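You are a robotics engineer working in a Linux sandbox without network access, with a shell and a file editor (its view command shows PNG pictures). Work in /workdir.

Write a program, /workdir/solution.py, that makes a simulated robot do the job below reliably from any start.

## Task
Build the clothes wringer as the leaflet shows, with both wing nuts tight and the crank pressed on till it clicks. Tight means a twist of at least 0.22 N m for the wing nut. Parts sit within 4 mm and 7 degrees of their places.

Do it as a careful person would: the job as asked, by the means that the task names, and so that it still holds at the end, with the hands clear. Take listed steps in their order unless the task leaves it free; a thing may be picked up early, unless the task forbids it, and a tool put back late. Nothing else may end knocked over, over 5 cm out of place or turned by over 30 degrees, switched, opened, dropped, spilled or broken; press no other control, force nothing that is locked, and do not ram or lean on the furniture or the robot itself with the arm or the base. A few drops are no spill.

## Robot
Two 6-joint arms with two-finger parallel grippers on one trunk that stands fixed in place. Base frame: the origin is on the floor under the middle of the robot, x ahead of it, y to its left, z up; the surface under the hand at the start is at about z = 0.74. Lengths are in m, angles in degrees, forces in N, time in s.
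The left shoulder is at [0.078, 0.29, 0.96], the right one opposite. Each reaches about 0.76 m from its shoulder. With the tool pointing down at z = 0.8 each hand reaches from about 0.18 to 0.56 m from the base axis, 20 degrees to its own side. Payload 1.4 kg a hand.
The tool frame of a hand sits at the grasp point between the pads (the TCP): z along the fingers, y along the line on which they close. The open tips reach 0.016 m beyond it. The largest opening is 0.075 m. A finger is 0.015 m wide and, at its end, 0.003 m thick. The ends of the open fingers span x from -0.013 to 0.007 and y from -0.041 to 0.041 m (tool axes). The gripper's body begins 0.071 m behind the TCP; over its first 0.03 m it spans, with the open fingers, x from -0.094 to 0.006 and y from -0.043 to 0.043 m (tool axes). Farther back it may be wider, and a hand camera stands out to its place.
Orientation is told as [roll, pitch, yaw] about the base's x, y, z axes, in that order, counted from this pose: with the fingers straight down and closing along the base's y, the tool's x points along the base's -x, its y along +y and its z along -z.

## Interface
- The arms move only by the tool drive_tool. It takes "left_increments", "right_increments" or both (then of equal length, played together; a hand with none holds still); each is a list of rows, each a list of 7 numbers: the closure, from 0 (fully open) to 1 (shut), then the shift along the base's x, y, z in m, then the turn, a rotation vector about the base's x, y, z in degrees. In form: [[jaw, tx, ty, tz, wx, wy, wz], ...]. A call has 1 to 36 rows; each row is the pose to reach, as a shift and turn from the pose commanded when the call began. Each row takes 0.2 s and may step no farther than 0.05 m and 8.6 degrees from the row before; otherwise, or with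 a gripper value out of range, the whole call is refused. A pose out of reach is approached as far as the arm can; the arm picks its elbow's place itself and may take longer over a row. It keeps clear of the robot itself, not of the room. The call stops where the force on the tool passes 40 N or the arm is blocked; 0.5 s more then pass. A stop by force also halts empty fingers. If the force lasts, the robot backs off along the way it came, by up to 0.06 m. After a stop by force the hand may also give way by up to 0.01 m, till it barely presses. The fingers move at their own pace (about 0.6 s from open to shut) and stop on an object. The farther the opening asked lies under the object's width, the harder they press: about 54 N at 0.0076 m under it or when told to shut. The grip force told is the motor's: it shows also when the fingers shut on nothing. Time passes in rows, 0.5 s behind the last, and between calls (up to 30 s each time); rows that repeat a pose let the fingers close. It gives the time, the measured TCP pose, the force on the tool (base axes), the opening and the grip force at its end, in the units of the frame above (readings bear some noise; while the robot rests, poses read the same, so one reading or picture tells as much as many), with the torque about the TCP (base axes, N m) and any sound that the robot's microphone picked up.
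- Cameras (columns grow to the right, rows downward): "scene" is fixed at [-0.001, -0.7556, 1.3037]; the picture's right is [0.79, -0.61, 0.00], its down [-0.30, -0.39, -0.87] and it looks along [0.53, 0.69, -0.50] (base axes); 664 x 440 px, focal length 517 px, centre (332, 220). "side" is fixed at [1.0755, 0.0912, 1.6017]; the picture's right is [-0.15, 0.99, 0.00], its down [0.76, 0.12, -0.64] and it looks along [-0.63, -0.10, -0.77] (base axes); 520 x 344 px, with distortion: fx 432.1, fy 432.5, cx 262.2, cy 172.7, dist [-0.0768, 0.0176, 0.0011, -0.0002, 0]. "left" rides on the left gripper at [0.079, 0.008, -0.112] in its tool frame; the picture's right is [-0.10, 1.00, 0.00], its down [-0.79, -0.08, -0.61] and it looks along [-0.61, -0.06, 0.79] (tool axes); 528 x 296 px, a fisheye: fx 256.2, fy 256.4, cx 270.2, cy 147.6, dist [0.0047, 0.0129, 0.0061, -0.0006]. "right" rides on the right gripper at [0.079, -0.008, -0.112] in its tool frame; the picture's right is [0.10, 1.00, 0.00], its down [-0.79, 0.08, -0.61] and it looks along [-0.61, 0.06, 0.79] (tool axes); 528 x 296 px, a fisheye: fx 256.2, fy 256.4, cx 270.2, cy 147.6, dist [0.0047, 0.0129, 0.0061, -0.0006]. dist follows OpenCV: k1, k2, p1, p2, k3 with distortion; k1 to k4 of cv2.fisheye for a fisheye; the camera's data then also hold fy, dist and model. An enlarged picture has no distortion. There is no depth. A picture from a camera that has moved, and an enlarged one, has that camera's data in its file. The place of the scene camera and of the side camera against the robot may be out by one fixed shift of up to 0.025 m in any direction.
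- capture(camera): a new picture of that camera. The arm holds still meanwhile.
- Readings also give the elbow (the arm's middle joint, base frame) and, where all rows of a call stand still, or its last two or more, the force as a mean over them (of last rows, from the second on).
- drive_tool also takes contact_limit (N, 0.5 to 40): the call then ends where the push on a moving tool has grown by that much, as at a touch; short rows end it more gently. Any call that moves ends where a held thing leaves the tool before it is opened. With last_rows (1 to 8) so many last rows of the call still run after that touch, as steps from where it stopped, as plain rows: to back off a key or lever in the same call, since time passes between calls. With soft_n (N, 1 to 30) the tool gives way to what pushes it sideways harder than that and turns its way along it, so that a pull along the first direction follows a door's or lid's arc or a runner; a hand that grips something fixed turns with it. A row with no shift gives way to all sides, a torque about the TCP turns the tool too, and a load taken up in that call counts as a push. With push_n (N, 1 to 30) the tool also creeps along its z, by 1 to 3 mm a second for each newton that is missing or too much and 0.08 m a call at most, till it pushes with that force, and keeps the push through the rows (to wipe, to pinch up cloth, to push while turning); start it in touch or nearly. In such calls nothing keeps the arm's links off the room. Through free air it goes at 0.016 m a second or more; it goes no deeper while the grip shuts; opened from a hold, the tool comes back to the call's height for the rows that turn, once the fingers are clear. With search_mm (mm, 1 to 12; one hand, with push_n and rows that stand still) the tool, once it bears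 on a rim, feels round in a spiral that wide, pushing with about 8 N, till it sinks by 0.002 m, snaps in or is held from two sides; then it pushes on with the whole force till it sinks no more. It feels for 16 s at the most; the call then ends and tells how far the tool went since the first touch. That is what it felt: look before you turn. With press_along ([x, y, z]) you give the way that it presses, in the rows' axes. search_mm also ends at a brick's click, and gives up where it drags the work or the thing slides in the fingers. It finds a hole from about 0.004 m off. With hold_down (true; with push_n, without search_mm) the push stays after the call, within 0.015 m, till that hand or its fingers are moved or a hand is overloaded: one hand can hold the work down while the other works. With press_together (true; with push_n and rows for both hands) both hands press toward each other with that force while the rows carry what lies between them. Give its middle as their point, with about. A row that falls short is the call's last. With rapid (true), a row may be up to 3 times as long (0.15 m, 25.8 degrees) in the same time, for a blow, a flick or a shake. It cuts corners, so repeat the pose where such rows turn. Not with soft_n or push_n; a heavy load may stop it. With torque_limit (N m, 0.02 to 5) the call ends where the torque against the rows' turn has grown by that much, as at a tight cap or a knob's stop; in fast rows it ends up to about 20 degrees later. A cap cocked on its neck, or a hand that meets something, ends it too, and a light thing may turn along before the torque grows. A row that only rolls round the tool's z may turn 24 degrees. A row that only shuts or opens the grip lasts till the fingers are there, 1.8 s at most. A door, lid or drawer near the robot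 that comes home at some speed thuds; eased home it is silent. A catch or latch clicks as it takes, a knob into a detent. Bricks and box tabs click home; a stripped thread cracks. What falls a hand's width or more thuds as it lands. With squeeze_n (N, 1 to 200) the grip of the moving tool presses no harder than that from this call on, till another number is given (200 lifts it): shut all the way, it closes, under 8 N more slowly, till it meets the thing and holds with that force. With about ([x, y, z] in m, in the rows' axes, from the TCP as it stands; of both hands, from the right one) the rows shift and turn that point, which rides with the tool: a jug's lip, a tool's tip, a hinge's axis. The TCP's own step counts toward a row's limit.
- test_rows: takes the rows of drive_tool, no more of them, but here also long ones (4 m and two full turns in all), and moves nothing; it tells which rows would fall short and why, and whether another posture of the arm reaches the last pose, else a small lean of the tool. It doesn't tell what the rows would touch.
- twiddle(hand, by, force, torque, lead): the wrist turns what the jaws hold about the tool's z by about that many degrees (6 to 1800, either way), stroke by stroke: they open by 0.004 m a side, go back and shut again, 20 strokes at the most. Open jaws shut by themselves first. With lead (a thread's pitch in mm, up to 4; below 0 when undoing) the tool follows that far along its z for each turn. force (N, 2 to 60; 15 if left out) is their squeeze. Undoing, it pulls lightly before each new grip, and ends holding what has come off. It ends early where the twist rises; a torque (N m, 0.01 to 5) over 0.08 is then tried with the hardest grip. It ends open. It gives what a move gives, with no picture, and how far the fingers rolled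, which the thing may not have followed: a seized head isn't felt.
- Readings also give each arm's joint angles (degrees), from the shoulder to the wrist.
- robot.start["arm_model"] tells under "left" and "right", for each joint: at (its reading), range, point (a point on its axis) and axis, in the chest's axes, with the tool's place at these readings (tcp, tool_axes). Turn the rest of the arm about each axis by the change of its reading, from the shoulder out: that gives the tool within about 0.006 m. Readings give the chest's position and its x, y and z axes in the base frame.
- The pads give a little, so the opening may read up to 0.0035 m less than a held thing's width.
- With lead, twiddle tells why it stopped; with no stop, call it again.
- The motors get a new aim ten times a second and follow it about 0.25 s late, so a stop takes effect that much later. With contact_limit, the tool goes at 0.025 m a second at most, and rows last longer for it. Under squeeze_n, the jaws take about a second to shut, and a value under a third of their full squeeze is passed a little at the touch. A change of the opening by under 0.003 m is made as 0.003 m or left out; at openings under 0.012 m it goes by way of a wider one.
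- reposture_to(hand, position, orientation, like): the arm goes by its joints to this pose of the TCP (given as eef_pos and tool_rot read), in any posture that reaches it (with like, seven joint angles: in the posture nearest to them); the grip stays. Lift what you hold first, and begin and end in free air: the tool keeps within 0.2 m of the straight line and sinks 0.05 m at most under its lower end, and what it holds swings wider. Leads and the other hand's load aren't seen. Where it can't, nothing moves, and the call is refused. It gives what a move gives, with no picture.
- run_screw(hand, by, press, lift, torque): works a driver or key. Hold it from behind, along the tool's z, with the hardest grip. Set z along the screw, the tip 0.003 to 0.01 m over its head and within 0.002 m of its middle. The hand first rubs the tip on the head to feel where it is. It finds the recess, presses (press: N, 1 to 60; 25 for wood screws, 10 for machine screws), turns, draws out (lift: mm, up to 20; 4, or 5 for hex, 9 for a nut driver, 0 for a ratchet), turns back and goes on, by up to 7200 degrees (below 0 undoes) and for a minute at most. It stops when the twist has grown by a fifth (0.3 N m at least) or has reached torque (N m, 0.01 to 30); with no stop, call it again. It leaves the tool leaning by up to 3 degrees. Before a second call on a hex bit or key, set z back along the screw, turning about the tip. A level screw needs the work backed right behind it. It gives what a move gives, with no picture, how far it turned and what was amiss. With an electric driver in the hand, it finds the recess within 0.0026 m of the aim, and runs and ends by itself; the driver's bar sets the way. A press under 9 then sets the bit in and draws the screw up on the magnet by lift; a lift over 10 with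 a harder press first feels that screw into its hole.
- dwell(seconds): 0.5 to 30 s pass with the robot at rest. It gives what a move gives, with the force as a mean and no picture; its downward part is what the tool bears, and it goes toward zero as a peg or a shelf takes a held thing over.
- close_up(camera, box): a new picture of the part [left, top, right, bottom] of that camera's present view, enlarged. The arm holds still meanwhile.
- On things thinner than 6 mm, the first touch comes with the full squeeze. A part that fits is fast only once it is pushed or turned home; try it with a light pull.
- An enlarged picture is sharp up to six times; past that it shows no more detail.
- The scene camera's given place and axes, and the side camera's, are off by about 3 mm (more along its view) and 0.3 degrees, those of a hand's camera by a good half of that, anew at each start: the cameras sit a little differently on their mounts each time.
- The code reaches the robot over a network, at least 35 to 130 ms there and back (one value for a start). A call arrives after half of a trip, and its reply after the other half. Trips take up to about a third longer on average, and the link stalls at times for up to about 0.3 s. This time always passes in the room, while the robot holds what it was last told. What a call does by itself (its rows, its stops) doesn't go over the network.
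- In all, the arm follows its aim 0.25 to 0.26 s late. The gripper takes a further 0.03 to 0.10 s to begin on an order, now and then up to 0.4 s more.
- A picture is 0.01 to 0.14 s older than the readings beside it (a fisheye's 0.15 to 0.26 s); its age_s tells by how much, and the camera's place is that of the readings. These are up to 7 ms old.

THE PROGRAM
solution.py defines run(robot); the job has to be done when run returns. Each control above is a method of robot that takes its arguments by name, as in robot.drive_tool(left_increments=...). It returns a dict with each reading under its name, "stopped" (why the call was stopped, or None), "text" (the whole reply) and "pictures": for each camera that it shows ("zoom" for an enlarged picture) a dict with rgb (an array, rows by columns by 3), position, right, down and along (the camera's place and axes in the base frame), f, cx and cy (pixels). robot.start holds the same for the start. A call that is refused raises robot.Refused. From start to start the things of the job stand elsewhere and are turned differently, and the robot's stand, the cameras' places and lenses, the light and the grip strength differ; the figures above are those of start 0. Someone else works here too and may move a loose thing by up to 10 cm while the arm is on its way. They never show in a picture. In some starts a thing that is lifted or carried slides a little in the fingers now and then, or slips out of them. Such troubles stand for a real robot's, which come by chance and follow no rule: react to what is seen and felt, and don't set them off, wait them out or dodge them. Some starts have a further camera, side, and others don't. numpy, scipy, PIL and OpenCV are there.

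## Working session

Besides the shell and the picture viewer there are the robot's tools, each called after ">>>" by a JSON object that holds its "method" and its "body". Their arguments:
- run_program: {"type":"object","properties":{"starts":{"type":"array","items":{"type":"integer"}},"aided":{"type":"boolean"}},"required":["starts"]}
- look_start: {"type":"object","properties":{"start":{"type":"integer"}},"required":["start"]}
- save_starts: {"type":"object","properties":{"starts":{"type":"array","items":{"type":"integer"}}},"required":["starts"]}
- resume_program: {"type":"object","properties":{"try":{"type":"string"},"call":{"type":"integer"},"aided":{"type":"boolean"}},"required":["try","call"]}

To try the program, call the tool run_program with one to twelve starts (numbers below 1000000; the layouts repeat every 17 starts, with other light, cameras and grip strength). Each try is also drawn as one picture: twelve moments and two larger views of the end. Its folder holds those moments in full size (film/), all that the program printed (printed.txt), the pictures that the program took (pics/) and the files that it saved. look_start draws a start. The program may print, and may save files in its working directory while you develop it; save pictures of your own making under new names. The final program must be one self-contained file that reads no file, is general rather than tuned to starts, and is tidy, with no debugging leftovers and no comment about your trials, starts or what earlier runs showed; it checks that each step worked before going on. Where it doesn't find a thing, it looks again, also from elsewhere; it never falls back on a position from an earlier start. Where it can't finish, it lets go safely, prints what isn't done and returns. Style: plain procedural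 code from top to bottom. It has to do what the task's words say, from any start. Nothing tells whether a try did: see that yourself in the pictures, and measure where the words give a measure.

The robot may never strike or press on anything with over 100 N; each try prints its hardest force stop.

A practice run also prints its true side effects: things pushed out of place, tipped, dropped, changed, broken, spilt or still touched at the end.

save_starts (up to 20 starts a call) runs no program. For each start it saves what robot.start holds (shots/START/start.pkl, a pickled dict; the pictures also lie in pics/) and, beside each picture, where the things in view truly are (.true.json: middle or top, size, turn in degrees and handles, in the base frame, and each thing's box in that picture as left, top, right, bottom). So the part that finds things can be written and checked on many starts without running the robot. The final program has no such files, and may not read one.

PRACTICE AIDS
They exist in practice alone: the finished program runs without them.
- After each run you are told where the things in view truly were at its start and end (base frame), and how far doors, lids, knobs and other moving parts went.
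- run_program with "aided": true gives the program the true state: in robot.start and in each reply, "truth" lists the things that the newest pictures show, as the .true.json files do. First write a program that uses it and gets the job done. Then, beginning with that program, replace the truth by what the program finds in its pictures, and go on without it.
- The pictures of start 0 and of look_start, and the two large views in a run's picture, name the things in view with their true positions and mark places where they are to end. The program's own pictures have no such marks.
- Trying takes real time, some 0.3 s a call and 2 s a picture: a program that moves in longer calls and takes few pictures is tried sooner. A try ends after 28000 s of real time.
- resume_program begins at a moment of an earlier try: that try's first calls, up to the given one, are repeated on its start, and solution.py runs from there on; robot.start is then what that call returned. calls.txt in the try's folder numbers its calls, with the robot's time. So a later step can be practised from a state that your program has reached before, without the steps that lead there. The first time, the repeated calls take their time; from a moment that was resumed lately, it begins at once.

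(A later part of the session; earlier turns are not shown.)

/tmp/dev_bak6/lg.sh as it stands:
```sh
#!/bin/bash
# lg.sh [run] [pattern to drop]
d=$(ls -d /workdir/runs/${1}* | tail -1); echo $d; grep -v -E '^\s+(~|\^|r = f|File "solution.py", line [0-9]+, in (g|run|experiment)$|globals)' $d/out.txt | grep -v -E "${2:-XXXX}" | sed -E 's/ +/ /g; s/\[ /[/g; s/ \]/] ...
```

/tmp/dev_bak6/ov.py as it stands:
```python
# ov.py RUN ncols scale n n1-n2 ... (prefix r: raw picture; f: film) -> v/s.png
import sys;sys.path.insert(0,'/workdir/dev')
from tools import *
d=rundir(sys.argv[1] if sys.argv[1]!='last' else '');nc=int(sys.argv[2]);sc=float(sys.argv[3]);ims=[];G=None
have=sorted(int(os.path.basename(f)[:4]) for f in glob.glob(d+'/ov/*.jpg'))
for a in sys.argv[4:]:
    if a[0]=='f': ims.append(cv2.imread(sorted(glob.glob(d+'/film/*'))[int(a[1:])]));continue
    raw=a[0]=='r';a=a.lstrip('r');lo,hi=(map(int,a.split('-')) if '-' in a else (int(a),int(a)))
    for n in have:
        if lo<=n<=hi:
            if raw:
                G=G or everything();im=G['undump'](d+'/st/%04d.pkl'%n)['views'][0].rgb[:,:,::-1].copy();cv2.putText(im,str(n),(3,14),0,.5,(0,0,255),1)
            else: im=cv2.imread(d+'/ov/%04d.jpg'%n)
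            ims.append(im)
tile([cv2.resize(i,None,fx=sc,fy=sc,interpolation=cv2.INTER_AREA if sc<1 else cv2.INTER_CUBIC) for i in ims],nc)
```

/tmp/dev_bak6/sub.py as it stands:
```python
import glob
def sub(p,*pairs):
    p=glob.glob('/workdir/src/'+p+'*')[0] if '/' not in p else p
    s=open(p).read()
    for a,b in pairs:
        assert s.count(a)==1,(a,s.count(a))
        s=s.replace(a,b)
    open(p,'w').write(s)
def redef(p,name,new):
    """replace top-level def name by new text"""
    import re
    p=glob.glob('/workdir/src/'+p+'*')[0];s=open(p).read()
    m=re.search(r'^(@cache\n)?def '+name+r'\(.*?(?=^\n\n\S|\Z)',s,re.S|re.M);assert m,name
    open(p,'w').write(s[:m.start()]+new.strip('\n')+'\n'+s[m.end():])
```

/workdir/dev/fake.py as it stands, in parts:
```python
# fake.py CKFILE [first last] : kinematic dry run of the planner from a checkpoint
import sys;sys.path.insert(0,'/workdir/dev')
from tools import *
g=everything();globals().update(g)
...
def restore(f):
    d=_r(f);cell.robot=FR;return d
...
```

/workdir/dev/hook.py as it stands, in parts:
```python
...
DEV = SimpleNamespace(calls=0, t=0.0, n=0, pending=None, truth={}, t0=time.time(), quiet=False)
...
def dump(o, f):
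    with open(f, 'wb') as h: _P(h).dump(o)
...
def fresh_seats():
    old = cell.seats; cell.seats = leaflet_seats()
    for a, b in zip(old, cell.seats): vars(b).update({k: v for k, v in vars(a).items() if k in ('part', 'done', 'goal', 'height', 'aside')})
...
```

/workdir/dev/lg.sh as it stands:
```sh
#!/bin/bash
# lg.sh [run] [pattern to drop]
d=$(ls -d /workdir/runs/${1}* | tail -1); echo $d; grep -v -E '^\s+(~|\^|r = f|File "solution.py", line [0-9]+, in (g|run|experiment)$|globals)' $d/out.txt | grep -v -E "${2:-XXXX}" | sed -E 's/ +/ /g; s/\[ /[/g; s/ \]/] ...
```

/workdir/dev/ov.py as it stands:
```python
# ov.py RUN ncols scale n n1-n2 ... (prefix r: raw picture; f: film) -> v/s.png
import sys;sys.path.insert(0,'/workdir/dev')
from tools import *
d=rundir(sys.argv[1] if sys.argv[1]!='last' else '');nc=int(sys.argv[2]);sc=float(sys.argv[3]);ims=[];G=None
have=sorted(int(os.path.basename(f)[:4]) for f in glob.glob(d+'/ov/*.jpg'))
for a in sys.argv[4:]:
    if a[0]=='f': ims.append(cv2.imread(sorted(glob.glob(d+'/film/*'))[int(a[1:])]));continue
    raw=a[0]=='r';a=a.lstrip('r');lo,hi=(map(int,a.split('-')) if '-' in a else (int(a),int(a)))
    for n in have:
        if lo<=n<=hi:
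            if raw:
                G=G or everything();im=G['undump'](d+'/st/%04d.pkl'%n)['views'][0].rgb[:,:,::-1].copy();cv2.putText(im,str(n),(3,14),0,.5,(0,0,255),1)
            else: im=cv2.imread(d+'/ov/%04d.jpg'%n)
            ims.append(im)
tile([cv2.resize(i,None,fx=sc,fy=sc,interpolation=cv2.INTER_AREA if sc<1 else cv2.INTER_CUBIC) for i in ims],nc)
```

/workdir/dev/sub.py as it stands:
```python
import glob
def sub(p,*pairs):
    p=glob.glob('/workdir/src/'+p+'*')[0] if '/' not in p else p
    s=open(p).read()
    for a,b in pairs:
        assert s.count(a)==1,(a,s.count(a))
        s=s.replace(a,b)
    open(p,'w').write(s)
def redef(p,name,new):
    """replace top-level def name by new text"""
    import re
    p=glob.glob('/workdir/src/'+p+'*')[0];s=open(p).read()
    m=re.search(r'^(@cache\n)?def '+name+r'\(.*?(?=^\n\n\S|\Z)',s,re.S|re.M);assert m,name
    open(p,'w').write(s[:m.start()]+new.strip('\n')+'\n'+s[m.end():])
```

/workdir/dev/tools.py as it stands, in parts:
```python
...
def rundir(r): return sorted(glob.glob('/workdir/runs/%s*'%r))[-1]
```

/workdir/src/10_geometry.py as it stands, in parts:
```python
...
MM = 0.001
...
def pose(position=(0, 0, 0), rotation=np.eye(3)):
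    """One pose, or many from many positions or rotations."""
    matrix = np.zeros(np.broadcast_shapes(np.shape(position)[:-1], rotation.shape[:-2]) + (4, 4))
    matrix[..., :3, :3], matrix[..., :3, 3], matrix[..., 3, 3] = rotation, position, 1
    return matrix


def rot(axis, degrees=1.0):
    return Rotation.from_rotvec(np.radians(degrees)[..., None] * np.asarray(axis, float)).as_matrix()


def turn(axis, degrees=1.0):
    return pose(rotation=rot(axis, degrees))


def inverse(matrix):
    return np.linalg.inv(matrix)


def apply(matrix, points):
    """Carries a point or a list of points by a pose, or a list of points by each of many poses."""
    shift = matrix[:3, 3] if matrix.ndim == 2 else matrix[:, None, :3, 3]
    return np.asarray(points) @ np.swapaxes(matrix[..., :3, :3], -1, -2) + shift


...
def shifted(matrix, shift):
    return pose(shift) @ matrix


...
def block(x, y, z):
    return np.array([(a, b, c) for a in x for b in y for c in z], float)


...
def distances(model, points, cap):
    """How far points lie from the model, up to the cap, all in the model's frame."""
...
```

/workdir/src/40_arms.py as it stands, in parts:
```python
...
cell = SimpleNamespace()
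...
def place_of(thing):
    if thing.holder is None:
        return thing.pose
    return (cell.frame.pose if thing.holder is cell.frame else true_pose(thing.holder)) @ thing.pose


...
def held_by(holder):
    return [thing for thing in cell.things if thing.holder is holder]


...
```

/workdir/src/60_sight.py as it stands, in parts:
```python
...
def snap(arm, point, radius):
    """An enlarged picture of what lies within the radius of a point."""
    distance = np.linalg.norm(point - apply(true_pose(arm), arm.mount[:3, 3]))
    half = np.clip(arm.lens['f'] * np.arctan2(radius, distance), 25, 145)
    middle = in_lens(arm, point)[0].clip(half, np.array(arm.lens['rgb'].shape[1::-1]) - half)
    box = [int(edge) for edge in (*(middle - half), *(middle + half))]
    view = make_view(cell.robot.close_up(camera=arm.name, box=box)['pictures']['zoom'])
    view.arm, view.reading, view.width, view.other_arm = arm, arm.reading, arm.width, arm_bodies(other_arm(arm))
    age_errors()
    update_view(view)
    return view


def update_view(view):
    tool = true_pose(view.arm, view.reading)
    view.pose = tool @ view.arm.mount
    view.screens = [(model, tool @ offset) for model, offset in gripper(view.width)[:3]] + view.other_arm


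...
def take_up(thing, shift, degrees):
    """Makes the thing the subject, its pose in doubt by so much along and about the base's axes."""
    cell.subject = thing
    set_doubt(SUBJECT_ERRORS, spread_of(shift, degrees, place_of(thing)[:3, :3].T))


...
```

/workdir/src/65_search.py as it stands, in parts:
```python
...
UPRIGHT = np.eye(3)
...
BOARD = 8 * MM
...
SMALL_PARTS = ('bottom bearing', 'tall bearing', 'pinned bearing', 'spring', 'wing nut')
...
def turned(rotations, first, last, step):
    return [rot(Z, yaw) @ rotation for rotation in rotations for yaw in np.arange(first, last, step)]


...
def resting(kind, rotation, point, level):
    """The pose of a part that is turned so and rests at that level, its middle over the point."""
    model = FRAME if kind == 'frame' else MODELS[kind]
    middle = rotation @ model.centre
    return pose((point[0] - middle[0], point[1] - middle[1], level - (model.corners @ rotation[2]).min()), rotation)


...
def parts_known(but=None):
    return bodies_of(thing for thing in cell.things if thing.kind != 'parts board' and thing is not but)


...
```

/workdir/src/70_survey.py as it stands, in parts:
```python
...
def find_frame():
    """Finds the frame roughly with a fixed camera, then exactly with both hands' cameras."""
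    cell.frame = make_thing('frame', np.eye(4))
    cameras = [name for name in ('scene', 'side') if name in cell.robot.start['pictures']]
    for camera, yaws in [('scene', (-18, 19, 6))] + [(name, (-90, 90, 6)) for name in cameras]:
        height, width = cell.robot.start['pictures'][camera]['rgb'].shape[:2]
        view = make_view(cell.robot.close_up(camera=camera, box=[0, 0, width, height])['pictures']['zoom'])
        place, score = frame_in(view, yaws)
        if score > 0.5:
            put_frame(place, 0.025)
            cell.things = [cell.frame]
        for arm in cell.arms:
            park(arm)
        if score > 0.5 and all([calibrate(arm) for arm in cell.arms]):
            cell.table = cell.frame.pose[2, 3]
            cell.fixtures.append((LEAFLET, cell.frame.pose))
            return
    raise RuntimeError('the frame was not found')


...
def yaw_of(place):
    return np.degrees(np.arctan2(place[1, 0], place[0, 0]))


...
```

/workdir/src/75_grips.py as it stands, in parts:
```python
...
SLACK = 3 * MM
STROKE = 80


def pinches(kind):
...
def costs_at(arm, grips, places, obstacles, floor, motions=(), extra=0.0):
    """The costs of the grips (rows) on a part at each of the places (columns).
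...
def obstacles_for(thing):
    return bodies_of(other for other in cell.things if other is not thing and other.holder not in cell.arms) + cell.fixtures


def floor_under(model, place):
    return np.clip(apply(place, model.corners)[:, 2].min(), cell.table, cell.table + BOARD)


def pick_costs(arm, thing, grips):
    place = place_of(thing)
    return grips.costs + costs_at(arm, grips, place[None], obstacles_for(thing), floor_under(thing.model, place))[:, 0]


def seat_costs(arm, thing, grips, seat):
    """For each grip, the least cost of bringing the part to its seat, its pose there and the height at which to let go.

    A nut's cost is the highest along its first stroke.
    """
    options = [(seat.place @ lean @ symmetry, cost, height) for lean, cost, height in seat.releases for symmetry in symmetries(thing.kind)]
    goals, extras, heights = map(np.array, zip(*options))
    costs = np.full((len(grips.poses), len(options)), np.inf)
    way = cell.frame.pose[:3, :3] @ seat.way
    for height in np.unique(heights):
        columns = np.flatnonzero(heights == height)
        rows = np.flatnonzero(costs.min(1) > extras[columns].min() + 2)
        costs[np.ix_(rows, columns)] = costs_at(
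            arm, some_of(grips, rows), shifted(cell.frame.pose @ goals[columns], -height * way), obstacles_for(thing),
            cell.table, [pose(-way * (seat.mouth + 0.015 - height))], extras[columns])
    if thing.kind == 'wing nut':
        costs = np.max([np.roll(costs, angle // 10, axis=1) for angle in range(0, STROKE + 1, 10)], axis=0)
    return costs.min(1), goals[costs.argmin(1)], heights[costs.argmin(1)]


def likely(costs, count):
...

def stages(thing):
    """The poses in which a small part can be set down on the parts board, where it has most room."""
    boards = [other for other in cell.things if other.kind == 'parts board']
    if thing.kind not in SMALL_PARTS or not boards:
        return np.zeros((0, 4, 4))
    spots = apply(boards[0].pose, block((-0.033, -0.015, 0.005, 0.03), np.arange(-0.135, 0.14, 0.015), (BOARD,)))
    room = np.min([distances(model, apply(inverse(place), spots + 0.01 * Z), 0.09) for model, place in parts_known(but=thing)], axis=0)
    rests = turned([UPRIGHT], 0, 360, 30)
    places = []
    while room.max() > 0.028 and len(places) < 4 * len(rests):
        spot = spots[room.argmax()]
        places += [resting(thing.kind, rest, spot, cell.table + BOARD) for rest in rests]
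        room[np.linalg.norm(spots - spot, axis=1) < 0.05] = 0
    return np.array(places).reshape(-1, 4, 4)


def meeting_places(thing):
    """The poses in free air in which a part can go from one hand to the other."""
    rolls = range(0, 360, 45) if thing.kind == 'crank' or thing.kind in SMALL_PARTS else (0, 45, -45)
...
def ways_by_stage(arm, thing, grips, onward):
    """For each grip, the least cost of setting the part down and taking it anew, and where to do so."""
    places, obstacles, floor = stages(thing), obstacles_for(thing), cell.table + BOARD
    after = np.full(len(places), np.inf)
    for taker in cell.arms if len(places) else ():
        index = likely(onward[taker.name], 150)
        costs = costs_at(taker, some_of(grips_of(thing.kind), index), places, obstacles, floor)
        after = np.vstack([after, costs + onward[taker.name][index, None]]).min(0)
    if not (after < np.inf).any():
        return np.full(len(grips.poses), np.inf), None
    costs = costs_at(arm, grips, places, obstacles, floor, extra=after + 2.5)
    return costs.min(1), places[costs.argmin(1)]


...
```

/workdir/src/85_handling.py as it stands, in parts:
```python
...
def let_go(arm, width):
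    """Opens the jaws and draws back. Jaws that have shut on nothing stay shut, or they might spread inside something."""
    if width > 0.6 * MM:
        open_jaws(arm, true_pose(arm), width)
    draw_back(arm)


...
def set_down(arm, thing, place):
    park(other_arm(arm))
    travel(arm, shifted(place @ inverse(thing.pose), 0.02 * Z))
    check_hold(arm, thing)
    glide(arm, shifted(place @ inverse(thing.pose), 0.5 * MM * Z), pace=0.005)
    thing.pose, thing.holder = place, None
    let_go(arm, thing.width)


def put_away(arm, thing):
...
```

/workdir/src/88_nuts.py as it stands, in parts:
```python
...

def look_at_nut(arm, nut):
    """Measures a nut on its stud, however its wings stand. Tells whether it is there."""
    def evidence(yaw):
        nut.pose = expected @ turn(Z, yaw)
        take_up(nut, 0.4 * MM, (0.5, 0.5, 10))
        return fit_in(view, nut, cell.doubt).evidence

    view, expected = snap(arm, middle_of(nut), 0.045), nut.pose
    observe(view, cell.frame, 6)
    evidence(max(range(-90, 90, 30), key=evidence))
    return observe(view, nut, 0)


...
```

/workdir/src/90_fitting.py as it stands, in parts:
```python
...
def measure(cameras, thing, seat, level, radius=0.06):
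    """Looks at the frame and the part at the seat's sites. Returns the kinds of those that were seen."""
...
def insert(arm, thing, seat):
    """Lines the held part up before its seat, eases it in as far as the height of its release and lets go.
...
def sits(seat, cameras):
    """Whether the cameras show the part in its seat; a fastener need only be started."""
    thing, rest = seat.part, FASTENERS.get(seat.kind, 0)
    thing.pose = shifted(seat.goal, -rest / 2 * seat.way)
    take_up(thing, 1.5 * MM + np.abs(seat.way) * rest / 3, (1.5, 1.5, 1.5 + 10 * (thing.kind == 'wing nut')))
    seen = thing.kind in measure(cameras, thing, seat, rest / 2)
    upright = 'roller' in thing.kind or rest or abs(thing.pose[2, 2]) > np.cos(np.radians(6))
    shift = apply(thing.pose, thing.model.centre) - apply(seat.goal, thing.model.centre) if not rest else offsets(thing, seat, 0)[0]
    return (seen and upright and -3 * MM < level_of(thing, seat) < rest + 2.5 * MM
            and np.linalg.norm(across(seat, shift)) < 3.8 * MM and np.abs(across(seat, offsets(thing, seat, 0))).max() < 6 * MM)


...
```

```bash
cd /workdir; cat > /tmp/ed.py <<'EOF'
import sys,re;sys.path.insert(0,'/workdir/dev')
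from sub import *
sub('75',("""    costs = costs_at(arm, grips, places, obstacles, floor, extra=after + 2.5)
    return costs.min(1), places[costs.argmin(1)]""","""    if thing.kind == 'wing nut':
        places = np.vstack([places] + [places @ tilt for tilt in NUT_TILTS])
        after = np.r_[after, after + 1, after + 1]
    costs = costs_at(arm, grips, places, obstacles, floor, extra=after + 2.5)
    return costs.min(1), places[costs.argmin(1)]"""),
('''"""For each grip, the least cost of setting the part down and taking it anew, and where to do so."""''',
'''"""For each grip, the least cost of setting the part down and taking it anew, and where to do so.

    A nut may be let go tilted, for it falls onto its foot.
    """'''),
("STROKE = 80\n","STROKE = 80\nNUT_TILTS = [shifted(turn(X, tilt), 5.4 * MM * Z) for tilt in (30, -30)]\n"))
sub('85',("""    thing.pose, thing.holder = place, None
    let_go(arm, thing.width)
""","""    thing.pose, thing.holder = place, None
    let_go(arm, thing.width)
    thing.pose = resting(thing.kind, rot(Z, yaw_of(place)), place[:, 3], cell.table + BOARD)
"""))
EOF
python3 /tmp/ed.py; cat > dev/fk.py <<'EOF'
# fk.py RUN TAG [n] : dry run of n seats from the last checkpoint with that tag
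import sys;sys.path.insert(0,'/workdir/dev')
from fake import *
def ck(run,tag,k=-1):
    d=rundir(run);n=[int(l[1:].split()[0]) for l in open(d+'/out.txt') if '== CK '+tag in l][k];return d+'/st/ck%04d.pkl'%n
if __name__=='__main__':
  for run in sys.argv[3:]:
    print('---',run);restore(ck(run,sys.argv[1]));fresh_seats();DEV.calls=DEV.t=0
    for seat in [s for s in cell.seats if not s.done][:int(sys.argv[2])]:
        try: g['fill'](seat)
        except Exception: traceback.print_exc(limit=-1,file=sys.stdout);dump(dict(cell=vars(cell)),'/tmp/fail.pkl');break
EOF
export OMP_NUM_THREADS=1; (python3 dev/fk.py bridge 2 042_start35 042_start36 042_start37 042_start38 > /tmp/a.txt 2>&1 & python3 dev/fk.py bridge 2 042_start40 042_start41 042_start42 042_start43 > /tmp/b.txt 2>&1; wait); cat /tmp/a.txt /tmp/b.txt | grep -v -E " M | settle|took|ended|sits|push|caught" | sed -E 's/ +/ /g; s/\[ /[/g' | uniq
```

```text
--- 042_start35
[1 5s] TAKE l wing nut [-204.3 -110.6 17.3] w4 tilt50 yaw-90 [15.3 0. 19.8]
[11 20s] INSERT l wing nut [-20.7 126. 198. ] h4 tilt50 yaw20
[25 40s] == wing nut cpu 7
[26 44s] TAKE l wing nut [-235.3 105.8 9.3] w11 tilt8 yaw46 [4.2 9.5 5.5]
[36 56s] SETDOWN [-199.3 74.8 13.7] tilt61 yaw-72
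[42 70s] TAKE r wing nut [-199.3 74.8 18.8] w4 tilt50 yaw30 [11.7 0. 19.8]
[52 83s] INSERT r wing nut [20.7 -126. 198. ] h4 tilt50 yaw50
[66 104s] == wing nut cpu 13
--- 042_start36
[1 5s] TAKE r wing nut [-218.6 -139.6 17.1] w11 tilt2 yaw-89 [2.7 10.4 5.5]
[11 20s] SETDOWN [-161.7 1.9 11.6] tilt61 yaw12
[17 36s] TAKE l wing nut [-161.7 1.9 16.7] w4 tilt50 yaw-90 [15.3 0. 19.8]
[27 50s] INSERT l wing nut [-20.7 126. 198. ] h4 tilt50 yaw28
[41 71s] == wing nut cpu 21
[42 75s] TAKE l wing nut [-186.1 101.3 11.2] w11 tilt6 yaw-36 [-4.2 9.5 5.5]
[52 89s] SETDOWN [-199.7 16.8 11.6] tilt61 yaw12
[58 103s] TAKE r wing nut [-199.7 16.8 16.7] w4 tilt50 yaw90 [-15.3 0. 19.8]
[68 116s] INSERT r wing nut [20.7 -126. 198. ] h4 tilt50 yaw58
[82 135s] == wing nut cpu 27
--- 042_start37
[1 7s] TAKE r wing nut [-226.3 130.9 15.9] w11 tilt19 yaw113 [-3.5 10. 5.5]
[11 19s] SETDOWN [-199.9 39.7 13.3] tilt60 yaw90
[17 34s] TAKE l wing nut [-199.9 39.7 18.3] w4 tilt50 yaw-0 [-11.7 0. 19.8]
[27 47s] INSERT l wing nut [-20.7 126. 198. ] h4 tilt50 yaw19
[41 65s] == wing nut cpu 37
[42 69s] TAKE r wing nut [-209.2 -145.6 16.6] w11 tilt3 yaw11 [1.8 10.6 5.5]
[52 81s] SETDOWN [-200.5 -50.3 13.3] tilt62 yaw-37
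[57 90s] TAKE r wing nut [-200.5 -50.3 18.3] w4 tilt50 yaw30 [11.7 0. 19.8]
[67 106s] INSERT r wing nut [20.7 -126. 198. ] h4 tilt50 yaw59
[81 125s] == wing nut cpu 43
--- 042_start38
[1 4s] TAKE l wing nut [-200.9 113.8 16.8] w4 tilt50 yaw-88 [15.3 0. 19.8]
[11 21s] INSERT l wing nut [-20.7 126. 198. ] h4 tilt50 yaw11
[25 40s] == wing nut cpu 48
[26 44s] TAKE r wing nut [-193.5 -145.8 13.1] w11 tilt6 yaw117 [-3.5 10. 5.5]
[36 58s] SETDOWN [-197.8 76.3 12.9] tilt60 yaw90
[41 70s] TAKE r wing nut [-197.8 76.3 18. ] w4 tilt50 yaw-0 [-11.7 0. 19.8]
[51 83s] INSERT r wing nut [20.7 -126. 198. ] h4 tilt50 yaw51
[65 104s] == wing nut cpu 54
--- 042_start40
[0 0s] TAKE l wing nut [-202.7 -108.9 17.8] w4 tilt49 yaw-89 [15.3 0. 19.8]
[10 12s] INSERT l wing nut [-20.7 126. 198. ] h4 tilt50 yaw12
[24 33s] == wing nut cpu 6
[25 37s] TAKE l wing nut [-222.8 143.4 17.1] w11 tilt12 yaw-86 [-0.2 10.6 5.5]
[35 52s] SETDOWN [-194.6 83.1 14. ] tilt62 yaw-97
[41 68s] TAKE r wing nut [-194.6 83.1 19. ] w4 tilt30 yaw150 [-13.4 0. 20.1]
[51 84s] INSERT r wing nut [20.7 -126. 198. ] h4 tilt30 yaw52
[65 105s] == wing nut cpu 14
--- 042_start41
[0 0s] TAKE l wing nut [-202.1 -110.7 17.6] w4 tilt49 yaw-91 [15.3 0. 19.8]
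[10 12s] INSERT l wing nut [-20.7 126. 198. ] h4 tilt50 yaw19
[24 32s] == wing nut cpu 18
[25 36s] TAKE l wing nut [-192.4 146.1 15. ] w11 tilt15 yaw48 [3.5 10. 5.5]
[35 48s] SETDOWN [-198.3 83.6 14.1] tilt60 yaw-60
[41 61s] TAKE r wing nut [-198.3 83.6 19.1] w4 tilt50 yaw30 [-15.3 0. 19.8]
[51 75s] INSERT r wing nut [20.7 -126. 198. ] h4 tilt50 yaw49
[65 95s] == wing nut cpu 24
--- 042_start42
[1 6s] TAKE l wing nut [-205.9 -96.9 16.6] w4 tilt49 yaw-91 [15.3 0. 19.8]
[11 21s] INSERT l wing nut [-20.7 126. 198. ] h4 tilt50 yaw30
[25 44s] == wing nut cpu 29
[26 50s] TAKE l wing nut [-234.5 124.6 9.3] w11 tilt18 yaw-6 [-3.5 10. 5.5]
[36 62s] SETDOWN [-201.6 -94.3 13.8] tilt60 yaw30
[42 76s] TAKE r wing nut [-201.6 -94.3 18.8] w4 tilt50 yaw120 [-15.3 0. 19.8]
[52 91s] INSERT r wing nut [20.7 -126. 198. ] h4 tilt50 yaw70
[66 110s] == wing nut cpu 34
--- 042_start43
[1 5s] TAKE l wing nut [-202.8 153. 14.7] w11 tilt8 yaw-22 [4.2 9.5 5.5]
[11 17s] SETDOWN [-199.6 127.7 12.3] tilt61 yaw-102
[17 31s] TAKE r wing nut [-199.6 127.7 17.4] w36 tilt50 yaw90 [0. -1.8 17.8]
[27 46s] INSERT r wing nut [-20.7 126. 198. ] h4 tilt50 yaw89
[41 63s] == wing nut cpu 48
[42 66s] TAKE r wing nut [-219.4 -123.4 13.9] w11 tilt1 yaw39 [4.2 9.5 5.5]
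[52 81s] PUT_AWAY
[56 90s] TAKE l wing nut [-219.5 -123. 15.2] w36 tilt18 yaw-139 [0. 3.4 9.1]
[66 104s] PASS [380. -89.6 1010. ] [69.28 -69.28 69.28] tilt90 yaw-20
[68 109s] TAKE r wing nut [-72.1 -59.1 270.1] w16 tilt60 yaw90 [0.1 0. 14.1]
[81 131s] INSERT r wing nut [20.7 -126. 198. ] h4 tilt30 yaw59
[95 155s] == wing nut cpu 61
```

```bash
cd /workdir; cat > /tmp/ed.py <<'EOF'
import sys,re;sys.path.insert(0,'/workdir/dev')
from sub import *
redef('75','pick_costs','''
def pick_costs(arm, thing, grips):
    """A nut that lies on its side would flip over if it were squeezed by its wings' ends."""
    place = place_of(thing)
    flips = (thing.kind == 'wing nut' and abs(place[2, 2]) < 0.7) & (grips.widths > 0.03)
    costs = np.where(flips, np.inf, grips.costs)
    return costs + costs_at(arm, grips, place[None], obstacles_for(thing), floor_under(thing.model, place))[:, 0]
''')
sub('75',("len(places) < 4 * len(rests)","len(places) < (10 if thing.kind == 'wing nut' else 4) * len(rests)"))
sub('60',("    update_view(view)\n\n\ndef observe","    cell.table = cell.frame.pose[2, 3]\n    update_view(view)\n\n\ndef observe"))
sub('70',("            cell.table = cell.frame.pose[2, 3]\n",""))
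EOF
python3 /tmp/ed.py; python3 dev/fk.py bridge 2 042_start43 2>&1 | grep -v -E " M | settle|took|ended|sits|push|caught" | sed -E 's/ +/ /g; s/\[ /[/g' | uniq;  dev/lg.sh 042_start37 "XXX" | awk -F'[][ ]' '$2>=1088 && $2<=1106' | cut -c1-150; python3 dev/ov.py 042_start37 4 0.6 1086-1104
```

```text
--- 042_start43
[1 5s] TAKE l wing nut [-202.8 153. 14.7] w11 tilt8 yaw-22 [4.2 9.5 5.5]
[11 17s] SETDOWN [-136.6 128. 12.3] tilt61 yaw-72
[16 27s] TAKE l wing nut [-136.6 128. 17.4] w4 tilt30 yaw30 [13.4 0. 20.1]
[26 41s] INSERT l wing nut [-20.7 126. 198. ] h4 tilt30 yaw9
[40 59s] == wing nut cpu 22
[41 62s] TAKE r wing nut [-219.4 -123.4 13.9] w11 tilt1 yaw39 [4.2 9.5 5.5]
[51 76s] PUT_AWAY
[54 80s] TAKE r wing nut [-219.1 -123.5 15.2] w11 tilt10 yaw122 [4.2 9.5 5.5]
[64 91s] PUT_AWAY
[67 96s] TAKE r wing nut [-219.8 -122.6 16.6] w11 tilt20 yaw127 [4.2 9.5 5.5]
[77 107s] PUT_AWAY
[80 111s] TAKE r wing nut [-219.6 -122.5 18.1] w11 tilt20 yaw127 [4.2 9.5 5.5]
[90 122s] PUT_AWAY
[93 126s] TAKE r wing nut [-219.3 -122.4 19.5] w11 tilt20 yaw126 [4.2 9.5 5.5]
[103 137s] PUT_AWAY
[106 142s] TAKE r wing nut [-220. -121.5 20.9] w11 tilt30 yaw128 [4.2 9.5 5.5]
[116 153s] PUT_AWAY
[120 162s] TAKE l wing nut [-219.8 -121.3 22.4] w11 tilt10 yaw-39 [3.5 10. 5.5]
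[131 177s] SETDOWN [-199.6 127.7 12.3] tilt60 yaw-120
[137 193s] TAKE r wing nut [-199.6 127.7 17.4] w4 tilt20 yaw150 [12.7 0. 20.1]
[147 209s] INSERT r wing nut [20.7 -126. 198. ] h4 tilt20 yaw59
[161 230s] == wing nut cpu 77
[1090 2412s] caught True [-1.7 -1.8 -0.3] [-0.03 -0.03 0.03]
[1093 2416s] fit r frame 0.57 n73 x4 e10 [0.4 -1. 1.3] [0.1 -0.1 -0.8]
[1093 2416s] fit r frame 0.73 n71 x4 e21 BOLD [0.4 -0.9 1.2] [0.1 -0.1 -2.6]
[1093 2416s] fit r wing nut 0.29 n69 x4 e-10 [-0.6 -1.5 -5.3] [-0.5 -0.4 6.6]
[1093 2416s] fit r wing nut 0.36 n77 x23 e-13 BOLD [-25.1 -11.1 -13.] [5.6 1.7 -15.5]
[1094 2416s] fit l frame 0.60 n184 x14 e28 [4.1 -3.1 2.3] [-0.2 0.1 2.]
[1094 2416s] fit l frame 0.60 n185 x3 e31 BOLD [4.2 -3.2 2.3] [-0.2 0.1 2.]
[1094 2416s] fit l wing nut 0.35 n59 x38 e-17 [9.4 2.7 -2.7] [0.2 0.2 -1.7]
[1094 2416s] fit l wing nut 0.33 n100 x19 e-15 BOLD [-22.9 -12.9 -1.6] [-9.4 -1.2 -7.6]
[1094 2416s] M rl UNSEEN L4 [-20.7 126. 201.5] [-0.3 -0.2 -0.1] v [2.2] F 
[1094 2416s] sits False [[-0.0, 0.0, 3.5]]
[1098 2428s] fit l frame 0.71 n114 x3 e31 [0.4 -0.6 1.9] [-0.1 -0.1 0.5]
[1099 2428s] fit l frame 0.72 n125 x0 e37 [0.3 -0.2 -0.] [-0.1 -0. 0.2]
[1099 2428s] fit l wing nut 0.33 n117 x9 e-13 [0.7 -0. 0.4] [0.5 -0.4 -33.4]
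[1099 2428s] fit l wing nut 0.46 n113 x18 e-2 BOLD [2.5 -1.9 -2.2] [5.9 -8.2 -62.]
[1099 2428s] M l UNSEEN L4 [-20.7 126. 201.5] [-0.3 -0.2 -0.1] v [2.2] F 
[1099 2428s] sits False [[-0.0, -0.0, 3.5]]
[1101 2431s] fit l frame 0.74 n124 x4 e38 [-0.7 -1.4 -0.3] [-0.5 -0.3 0.3]
[1102 2431s] fit l frame 0.77 n123 x1 e43 [-0.1 -0.2 -0.1] [-0.2 -0.1 0.3]
[1102 2431s] fit l wing nut 0.33 n122 x3 e-12 [1. -0.2 1.5] [1. 0.5 -17.1]
[1102 2431s] fit l wing nut 0.40 n111 x36 e-14 BOLD [-16.1 16.3 -31.3] [0. -4.9 -33.7]
[1102 2431s] M l UNSEEN L4 [-20.7 126. 201.5] [-0.3 -0.2 -0.1] v [2.2] F 
[1102 2431s] sits False [[-0.0, 0.0, 3.5]]
[1102 2431s] fit l wing nut 0.36 n73 x21 e-12 [-2.5 -5.6 -11.9] [5.1 -7. -25.7]
[1102 2431s] fit l wing nut 0.35 n140 x6 e-11 [-0.5 -0.2 6.1] [7.4 -5.3 -12.1]
[1102 2431s] fit l wing nut 0.26 n124 x22 e-27 [-7. -2.4 -13.7] [4. -8.4 -21.5]
[1102 2431s] fit l wing nut 0.36 n142 x4 e-10 [-1.4 -0. -0.7] [7.1 -5.2 -12.2]
[1102 2431s] fit l wing nut 0.30 n141 x8 e-19 [-0. 0.1 -11.6] [0.1 -0.4 -4.]
[1102 2431s] fit l wing nut 0.36 n142 x7 e-12 [-2.1 0.1 -7.8] [6.6 -5.2 -12.1]
[1102 2431s] fit l wing nut 0.36 n73 x21 e-12 [-2.5 -5.6 -11.9] [5.1 -7. -25.7]
[1102 2431s] fit l wing nut 0.35 n140 x6 e-11 [-0.5 -0.2 6.1] [7.4 -5.3 -12.1]
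[1102 2431s] fit l wing nut 0.36 n73 x21 e-12 [-2.5 -5.6 -11.9] [5.1 -7. -25.7]
[1102 2431s] fit l wing nut 0.34 n130 x26 e-19 BOLD [3. 17. -28.9] [-5.5 -14.9 -25.7]
[1102 2431s] fit l wing nut 0.35 n140 x6 e-11 [-0.5 -0.2 6.1] [7.4 -5.3 -12.1]
[1102 2431s] fit l wing nut 0.45 n83 x23 e-5 BOLD [-1. 14.3 -27.3] [-4.4 -5.2 -34.4]
[1102 2431s] RECOVER
[1106 2438s] fit l frame 0.66 n86 x2 e21 [0.2 -0.5 -2.1] [-0. 0.1 0.1]
[1106 2438s] SEARCH
```

View /workdir/v/s.png

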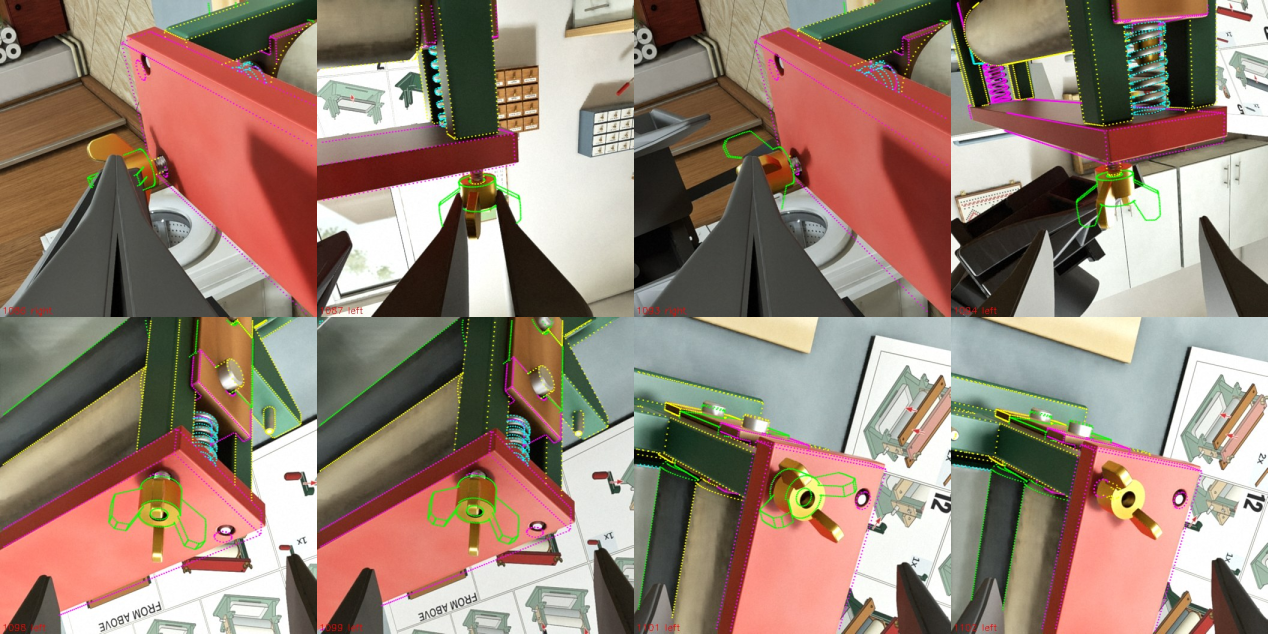

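```bash
cd /workdir; cat > /tmp/ed.py <<'EOF'
import sys,re;sys.path.insert(0,'/workdir/dev')
from sub import *
redef('75','stages','''
def stages(thing):
    """The poses in which a small part can be set down with most room: on the parts board, a nut also where large parts lay."""
    grid = block((-33, -15, 5, 30), range(-135, 140, 15), (0,)) * MM
    spots = [apply(other.home, y * Y) for other in held_by(cell.frame) for y in (-0.06, 0.06)
             if thing.kind == 'wing nut' and other.kind in ('drip pan', 'cream roller')]
    count = 4 + len(spots)
    spots += [spot for other in cell.things if other.kind == 'parts board' for spot in apply(other.pose, grid)]
    if thing.kind not in SMALL_PARTS or not spots:
        return np.zeros((0, 4, 4))
    spots, places = np.array(spots) * (1, 1, 0) + (cell.table + 0.018) * Z, []
    room = np.min([distances(model, apply(inverse(place), spots), 0.05) for model, place in parts_known(but=thing)], axis=0)
    for _ in range(count):
        spot = spots[room.argmax()]
        places += [resting(thing.kind, rest, spot, cell.table + BOARD) for rest in turned([UPRIGHT], 0, 360, 30) if room.max() > 0.028]
        room[np.linalg.norm(spots - spot, axis=1) < 0.08] = 0
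    return np.array(places).reshape(-1, 4, 4)
''')
sub('88',("def look_at_nut(arm, nut):\n    \"\"\"Measures a nut on its stud, however its wings stand. Tells whether it is there.\"\"\"",
"def look_at_nut(arm, nut, doubt=0.4 * MM):\n    \"\"\"Measures a nut on its stud, however its wings stand. Tells whether it is there.\"\"\""),
("take_up(nut, 0.4 * MM, (0.5, 0.5, 10))","take_up(nut, doubt, (0.5, 0.5, 10))"))
sub('90',("""    take_up(thing, 1.5 * MM + np.abs(seat.way) * rest / 3, (1.5, 1.5, 1.5 + 10 * (thing.kind == 'wing nut')))
    seen = thing.kind in measure(cameras, thing, seat, rest / 2)
""","""    doubt = 1.5 * MM + np.abs(seat.way) * rest / 3
    if thing.kind == 'wing nut':
        seen = any([look_at_nut(camera, thing, doubt) for camera in cameras])
    else:
        take_up(thing, doubt, 1.5)
        seen = thing.kind in measure(cameras, thing, seat, rest / 2)
"""))
EOF
python3 /tmp/ed.py; python3 dev/fk.py bridge 2 042_start43 042_start36 2>&1 | grep -v -E " M | settle|took|ended|sits|push|caught" | sed -E 's/ +/ /g; s/\[ /[/g' | uniq;  dev/lg.sh 042_start36 " fit | settle |STROKE|swing" | awk -F'[][ ]' '$2>=1147 && $2<=1230' | cut -c1-150
```

```text
--- 042_start43
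[1 3s] TAKE r wing nut [-202.8 153. 14.7] w11 tilt23 yaw116 [2. 10.6 5.5]
[11 16s] SETDOWN [-3.5 297. 12.3] tilt67 yaw16
[17 36s] TAKE l wing nut [-3.5 297. 17.4] w4 tilt30 yaw-30 [13.5 0. 15. ]
[27 48s] INSERT l wing nut [-20.7 126. 198. ] h4 tilt30 yaw19
[41 67s] == wing nut cpu 17
[42 71s] TAKE r wing nut [-219.4 -123.4 13.9] w11 tilt1 yaw39 [4.2 9.5 5.5]
[52 84s] SETDOWN [61.9 -238.5 12.4] tilt60 yaw19
[57 97s] TAKE r wing nut [61.9 -238.5 17.4] w36 tilt50 yaw30 [0. 1.8 17.8]
[67 111s] INSERT r wing nut [20.7 -126. 198. ] h4 tilt50 yaw59
[81 130s] == wing nut cpu 25
--- 042_start36
[1 6s] TAKE l wing nut [-186.1 101.3 11.2] w11 tilt26 yaw-42 [-2.7 10.4 5.5]
[11 21s] SETDOWN [-126.3 296.1 11.7] tilt61 yaw48
[16 30s] TAKE l wing nut [-126.3 296.1 16.8] w4 tilt50 yaw-30 [15.3 0. 19.8]
[26 43s] INSERT l wing nut [-20.7 126. 198. ] h4 tilt50 yaw28
[40 66s] == wing nut cpu 32
[41 70s] TAKE r wing nut [-218.6 -139.6 17.1] w11 tilt2 yaw-89 [2.7 10.4 5.5]
[51 86s] SETDOWN [-199.6 -43.2 11.6] tilt61 yaw-18
[56 95s] TAKE r wing nut [-199.6 -43.2 16.6] w4 tilt50 yaw60 [-15.3 0. 19.8]
[66 109s] INSERT r wing nut [20.7 -126. 198. ] h4 tilt50 yaw58
[80 128s] == wing nut cpu 38
[1147 2391s] == CK wing nut wall 4093 cpu 813
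[1148 2400s] TAKE l feed board [-64.9 375.2 24.2] w46 tilt50 yaw-1 [0. 0. 7.]
[1156 2410s] took 45.1 [0. 0.5 -0.1] [0.2 0. 0.]
[1158 2412s] PASS [296.9 -1.8 885.9] [-11.78 43.95 28.43] tilt63 yaw-91
[1160 2419s] TAKE r feed board [-303.3 -50.7 150.5] w10 tilt70 yaw98 [-13. -131. 5.]
[1169 2431s] took 9.7 [-1. -0.2 0.] [0. 0. -0.1]
[1174 2439s] INSERT r feed board [56.5 0. 97.] h9 tilt87 yaw59
[1176 2446s] M r L32 [64. -1.3 125.3] [0.5 7.2 -3.1] v [2.5 1.3] F [4. 0. -3.]
[1179 2453s] M l L32 [59. -0.8 125.8] [0.3 6.9 -1.5] v [0.6 0.9] F [3. 1. -3.]
[1181 2453s] M l L32 [60. 0.5 125.8] [0.5 6.5 -1.] v [0.5 0.5] F [3. 1. -3.]
[1185 2457s] M lr L19 [58.3 0. 121.5] [0.4 5.1 0.2] v [0.5 0.5] F [-3. -1. 2.]
[1189 2461s] M lr L19 [56.8 0.3 116.9] [-0.1 5.7 -0.] v [0.5 0.4] F [-2. -1. 1.]
[1193 2464s] M lr L9 [55.8 1.5 112.] [-0. 5. 0.3] v [0.5 0.4] F [-7. -1. 3.]
[1197 2467s] M lr L9 [55.8 2.6 111.6] [0.2 3.8 0.7] v [0.5 0.4] F [-4. -0. 3.]
[1202 2473s] M lr L19 [57.9 -1.2 119.3] [0. 6.4 -0.1] v [0.5 0.5] F [-2. -1. 1.]
[1206 2477s] M lr L19 [57.2 -1.4 117.9] [0.2 5.9 0.1] v [0.5 0.4] F [-3. -1. 1.]
[1210 2481s] M lr L9 [56. -0.7 107.7] [0.1 5.4 0.3] v [0.5 0.4] F [-4. -0. 2.]
[1215 2486s] M lr L0 [61. -1. 94.3] [-1.4 0.6 -0.8] v [4.2 2.] F 
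[1215 2486s] sits False [[6.2, -1.0, -5.8], [2.9, -0.9, 0.3]]
[1219 2497s] M l UNSEEN NOFRAME L0 [56.5 0. 97.] [-0. -0. -0.] v [3.6 3.6] F 
[1219 2497s] sits False [[0.0, 0.0, 0.0], [0.0, 0.0, 0.0]]
[1222 2500s] M l UNSEEN L0 [56.5 0. 97.] [0. -0. 0.] v [3.6 3.6] F 
[1222 2500s] sits False [[0.0, 0.0, 0.0], [0.0, 0.0, 0.0]]
[1222 2500s] RECOVER
[1226 2507s] SEARCH
```

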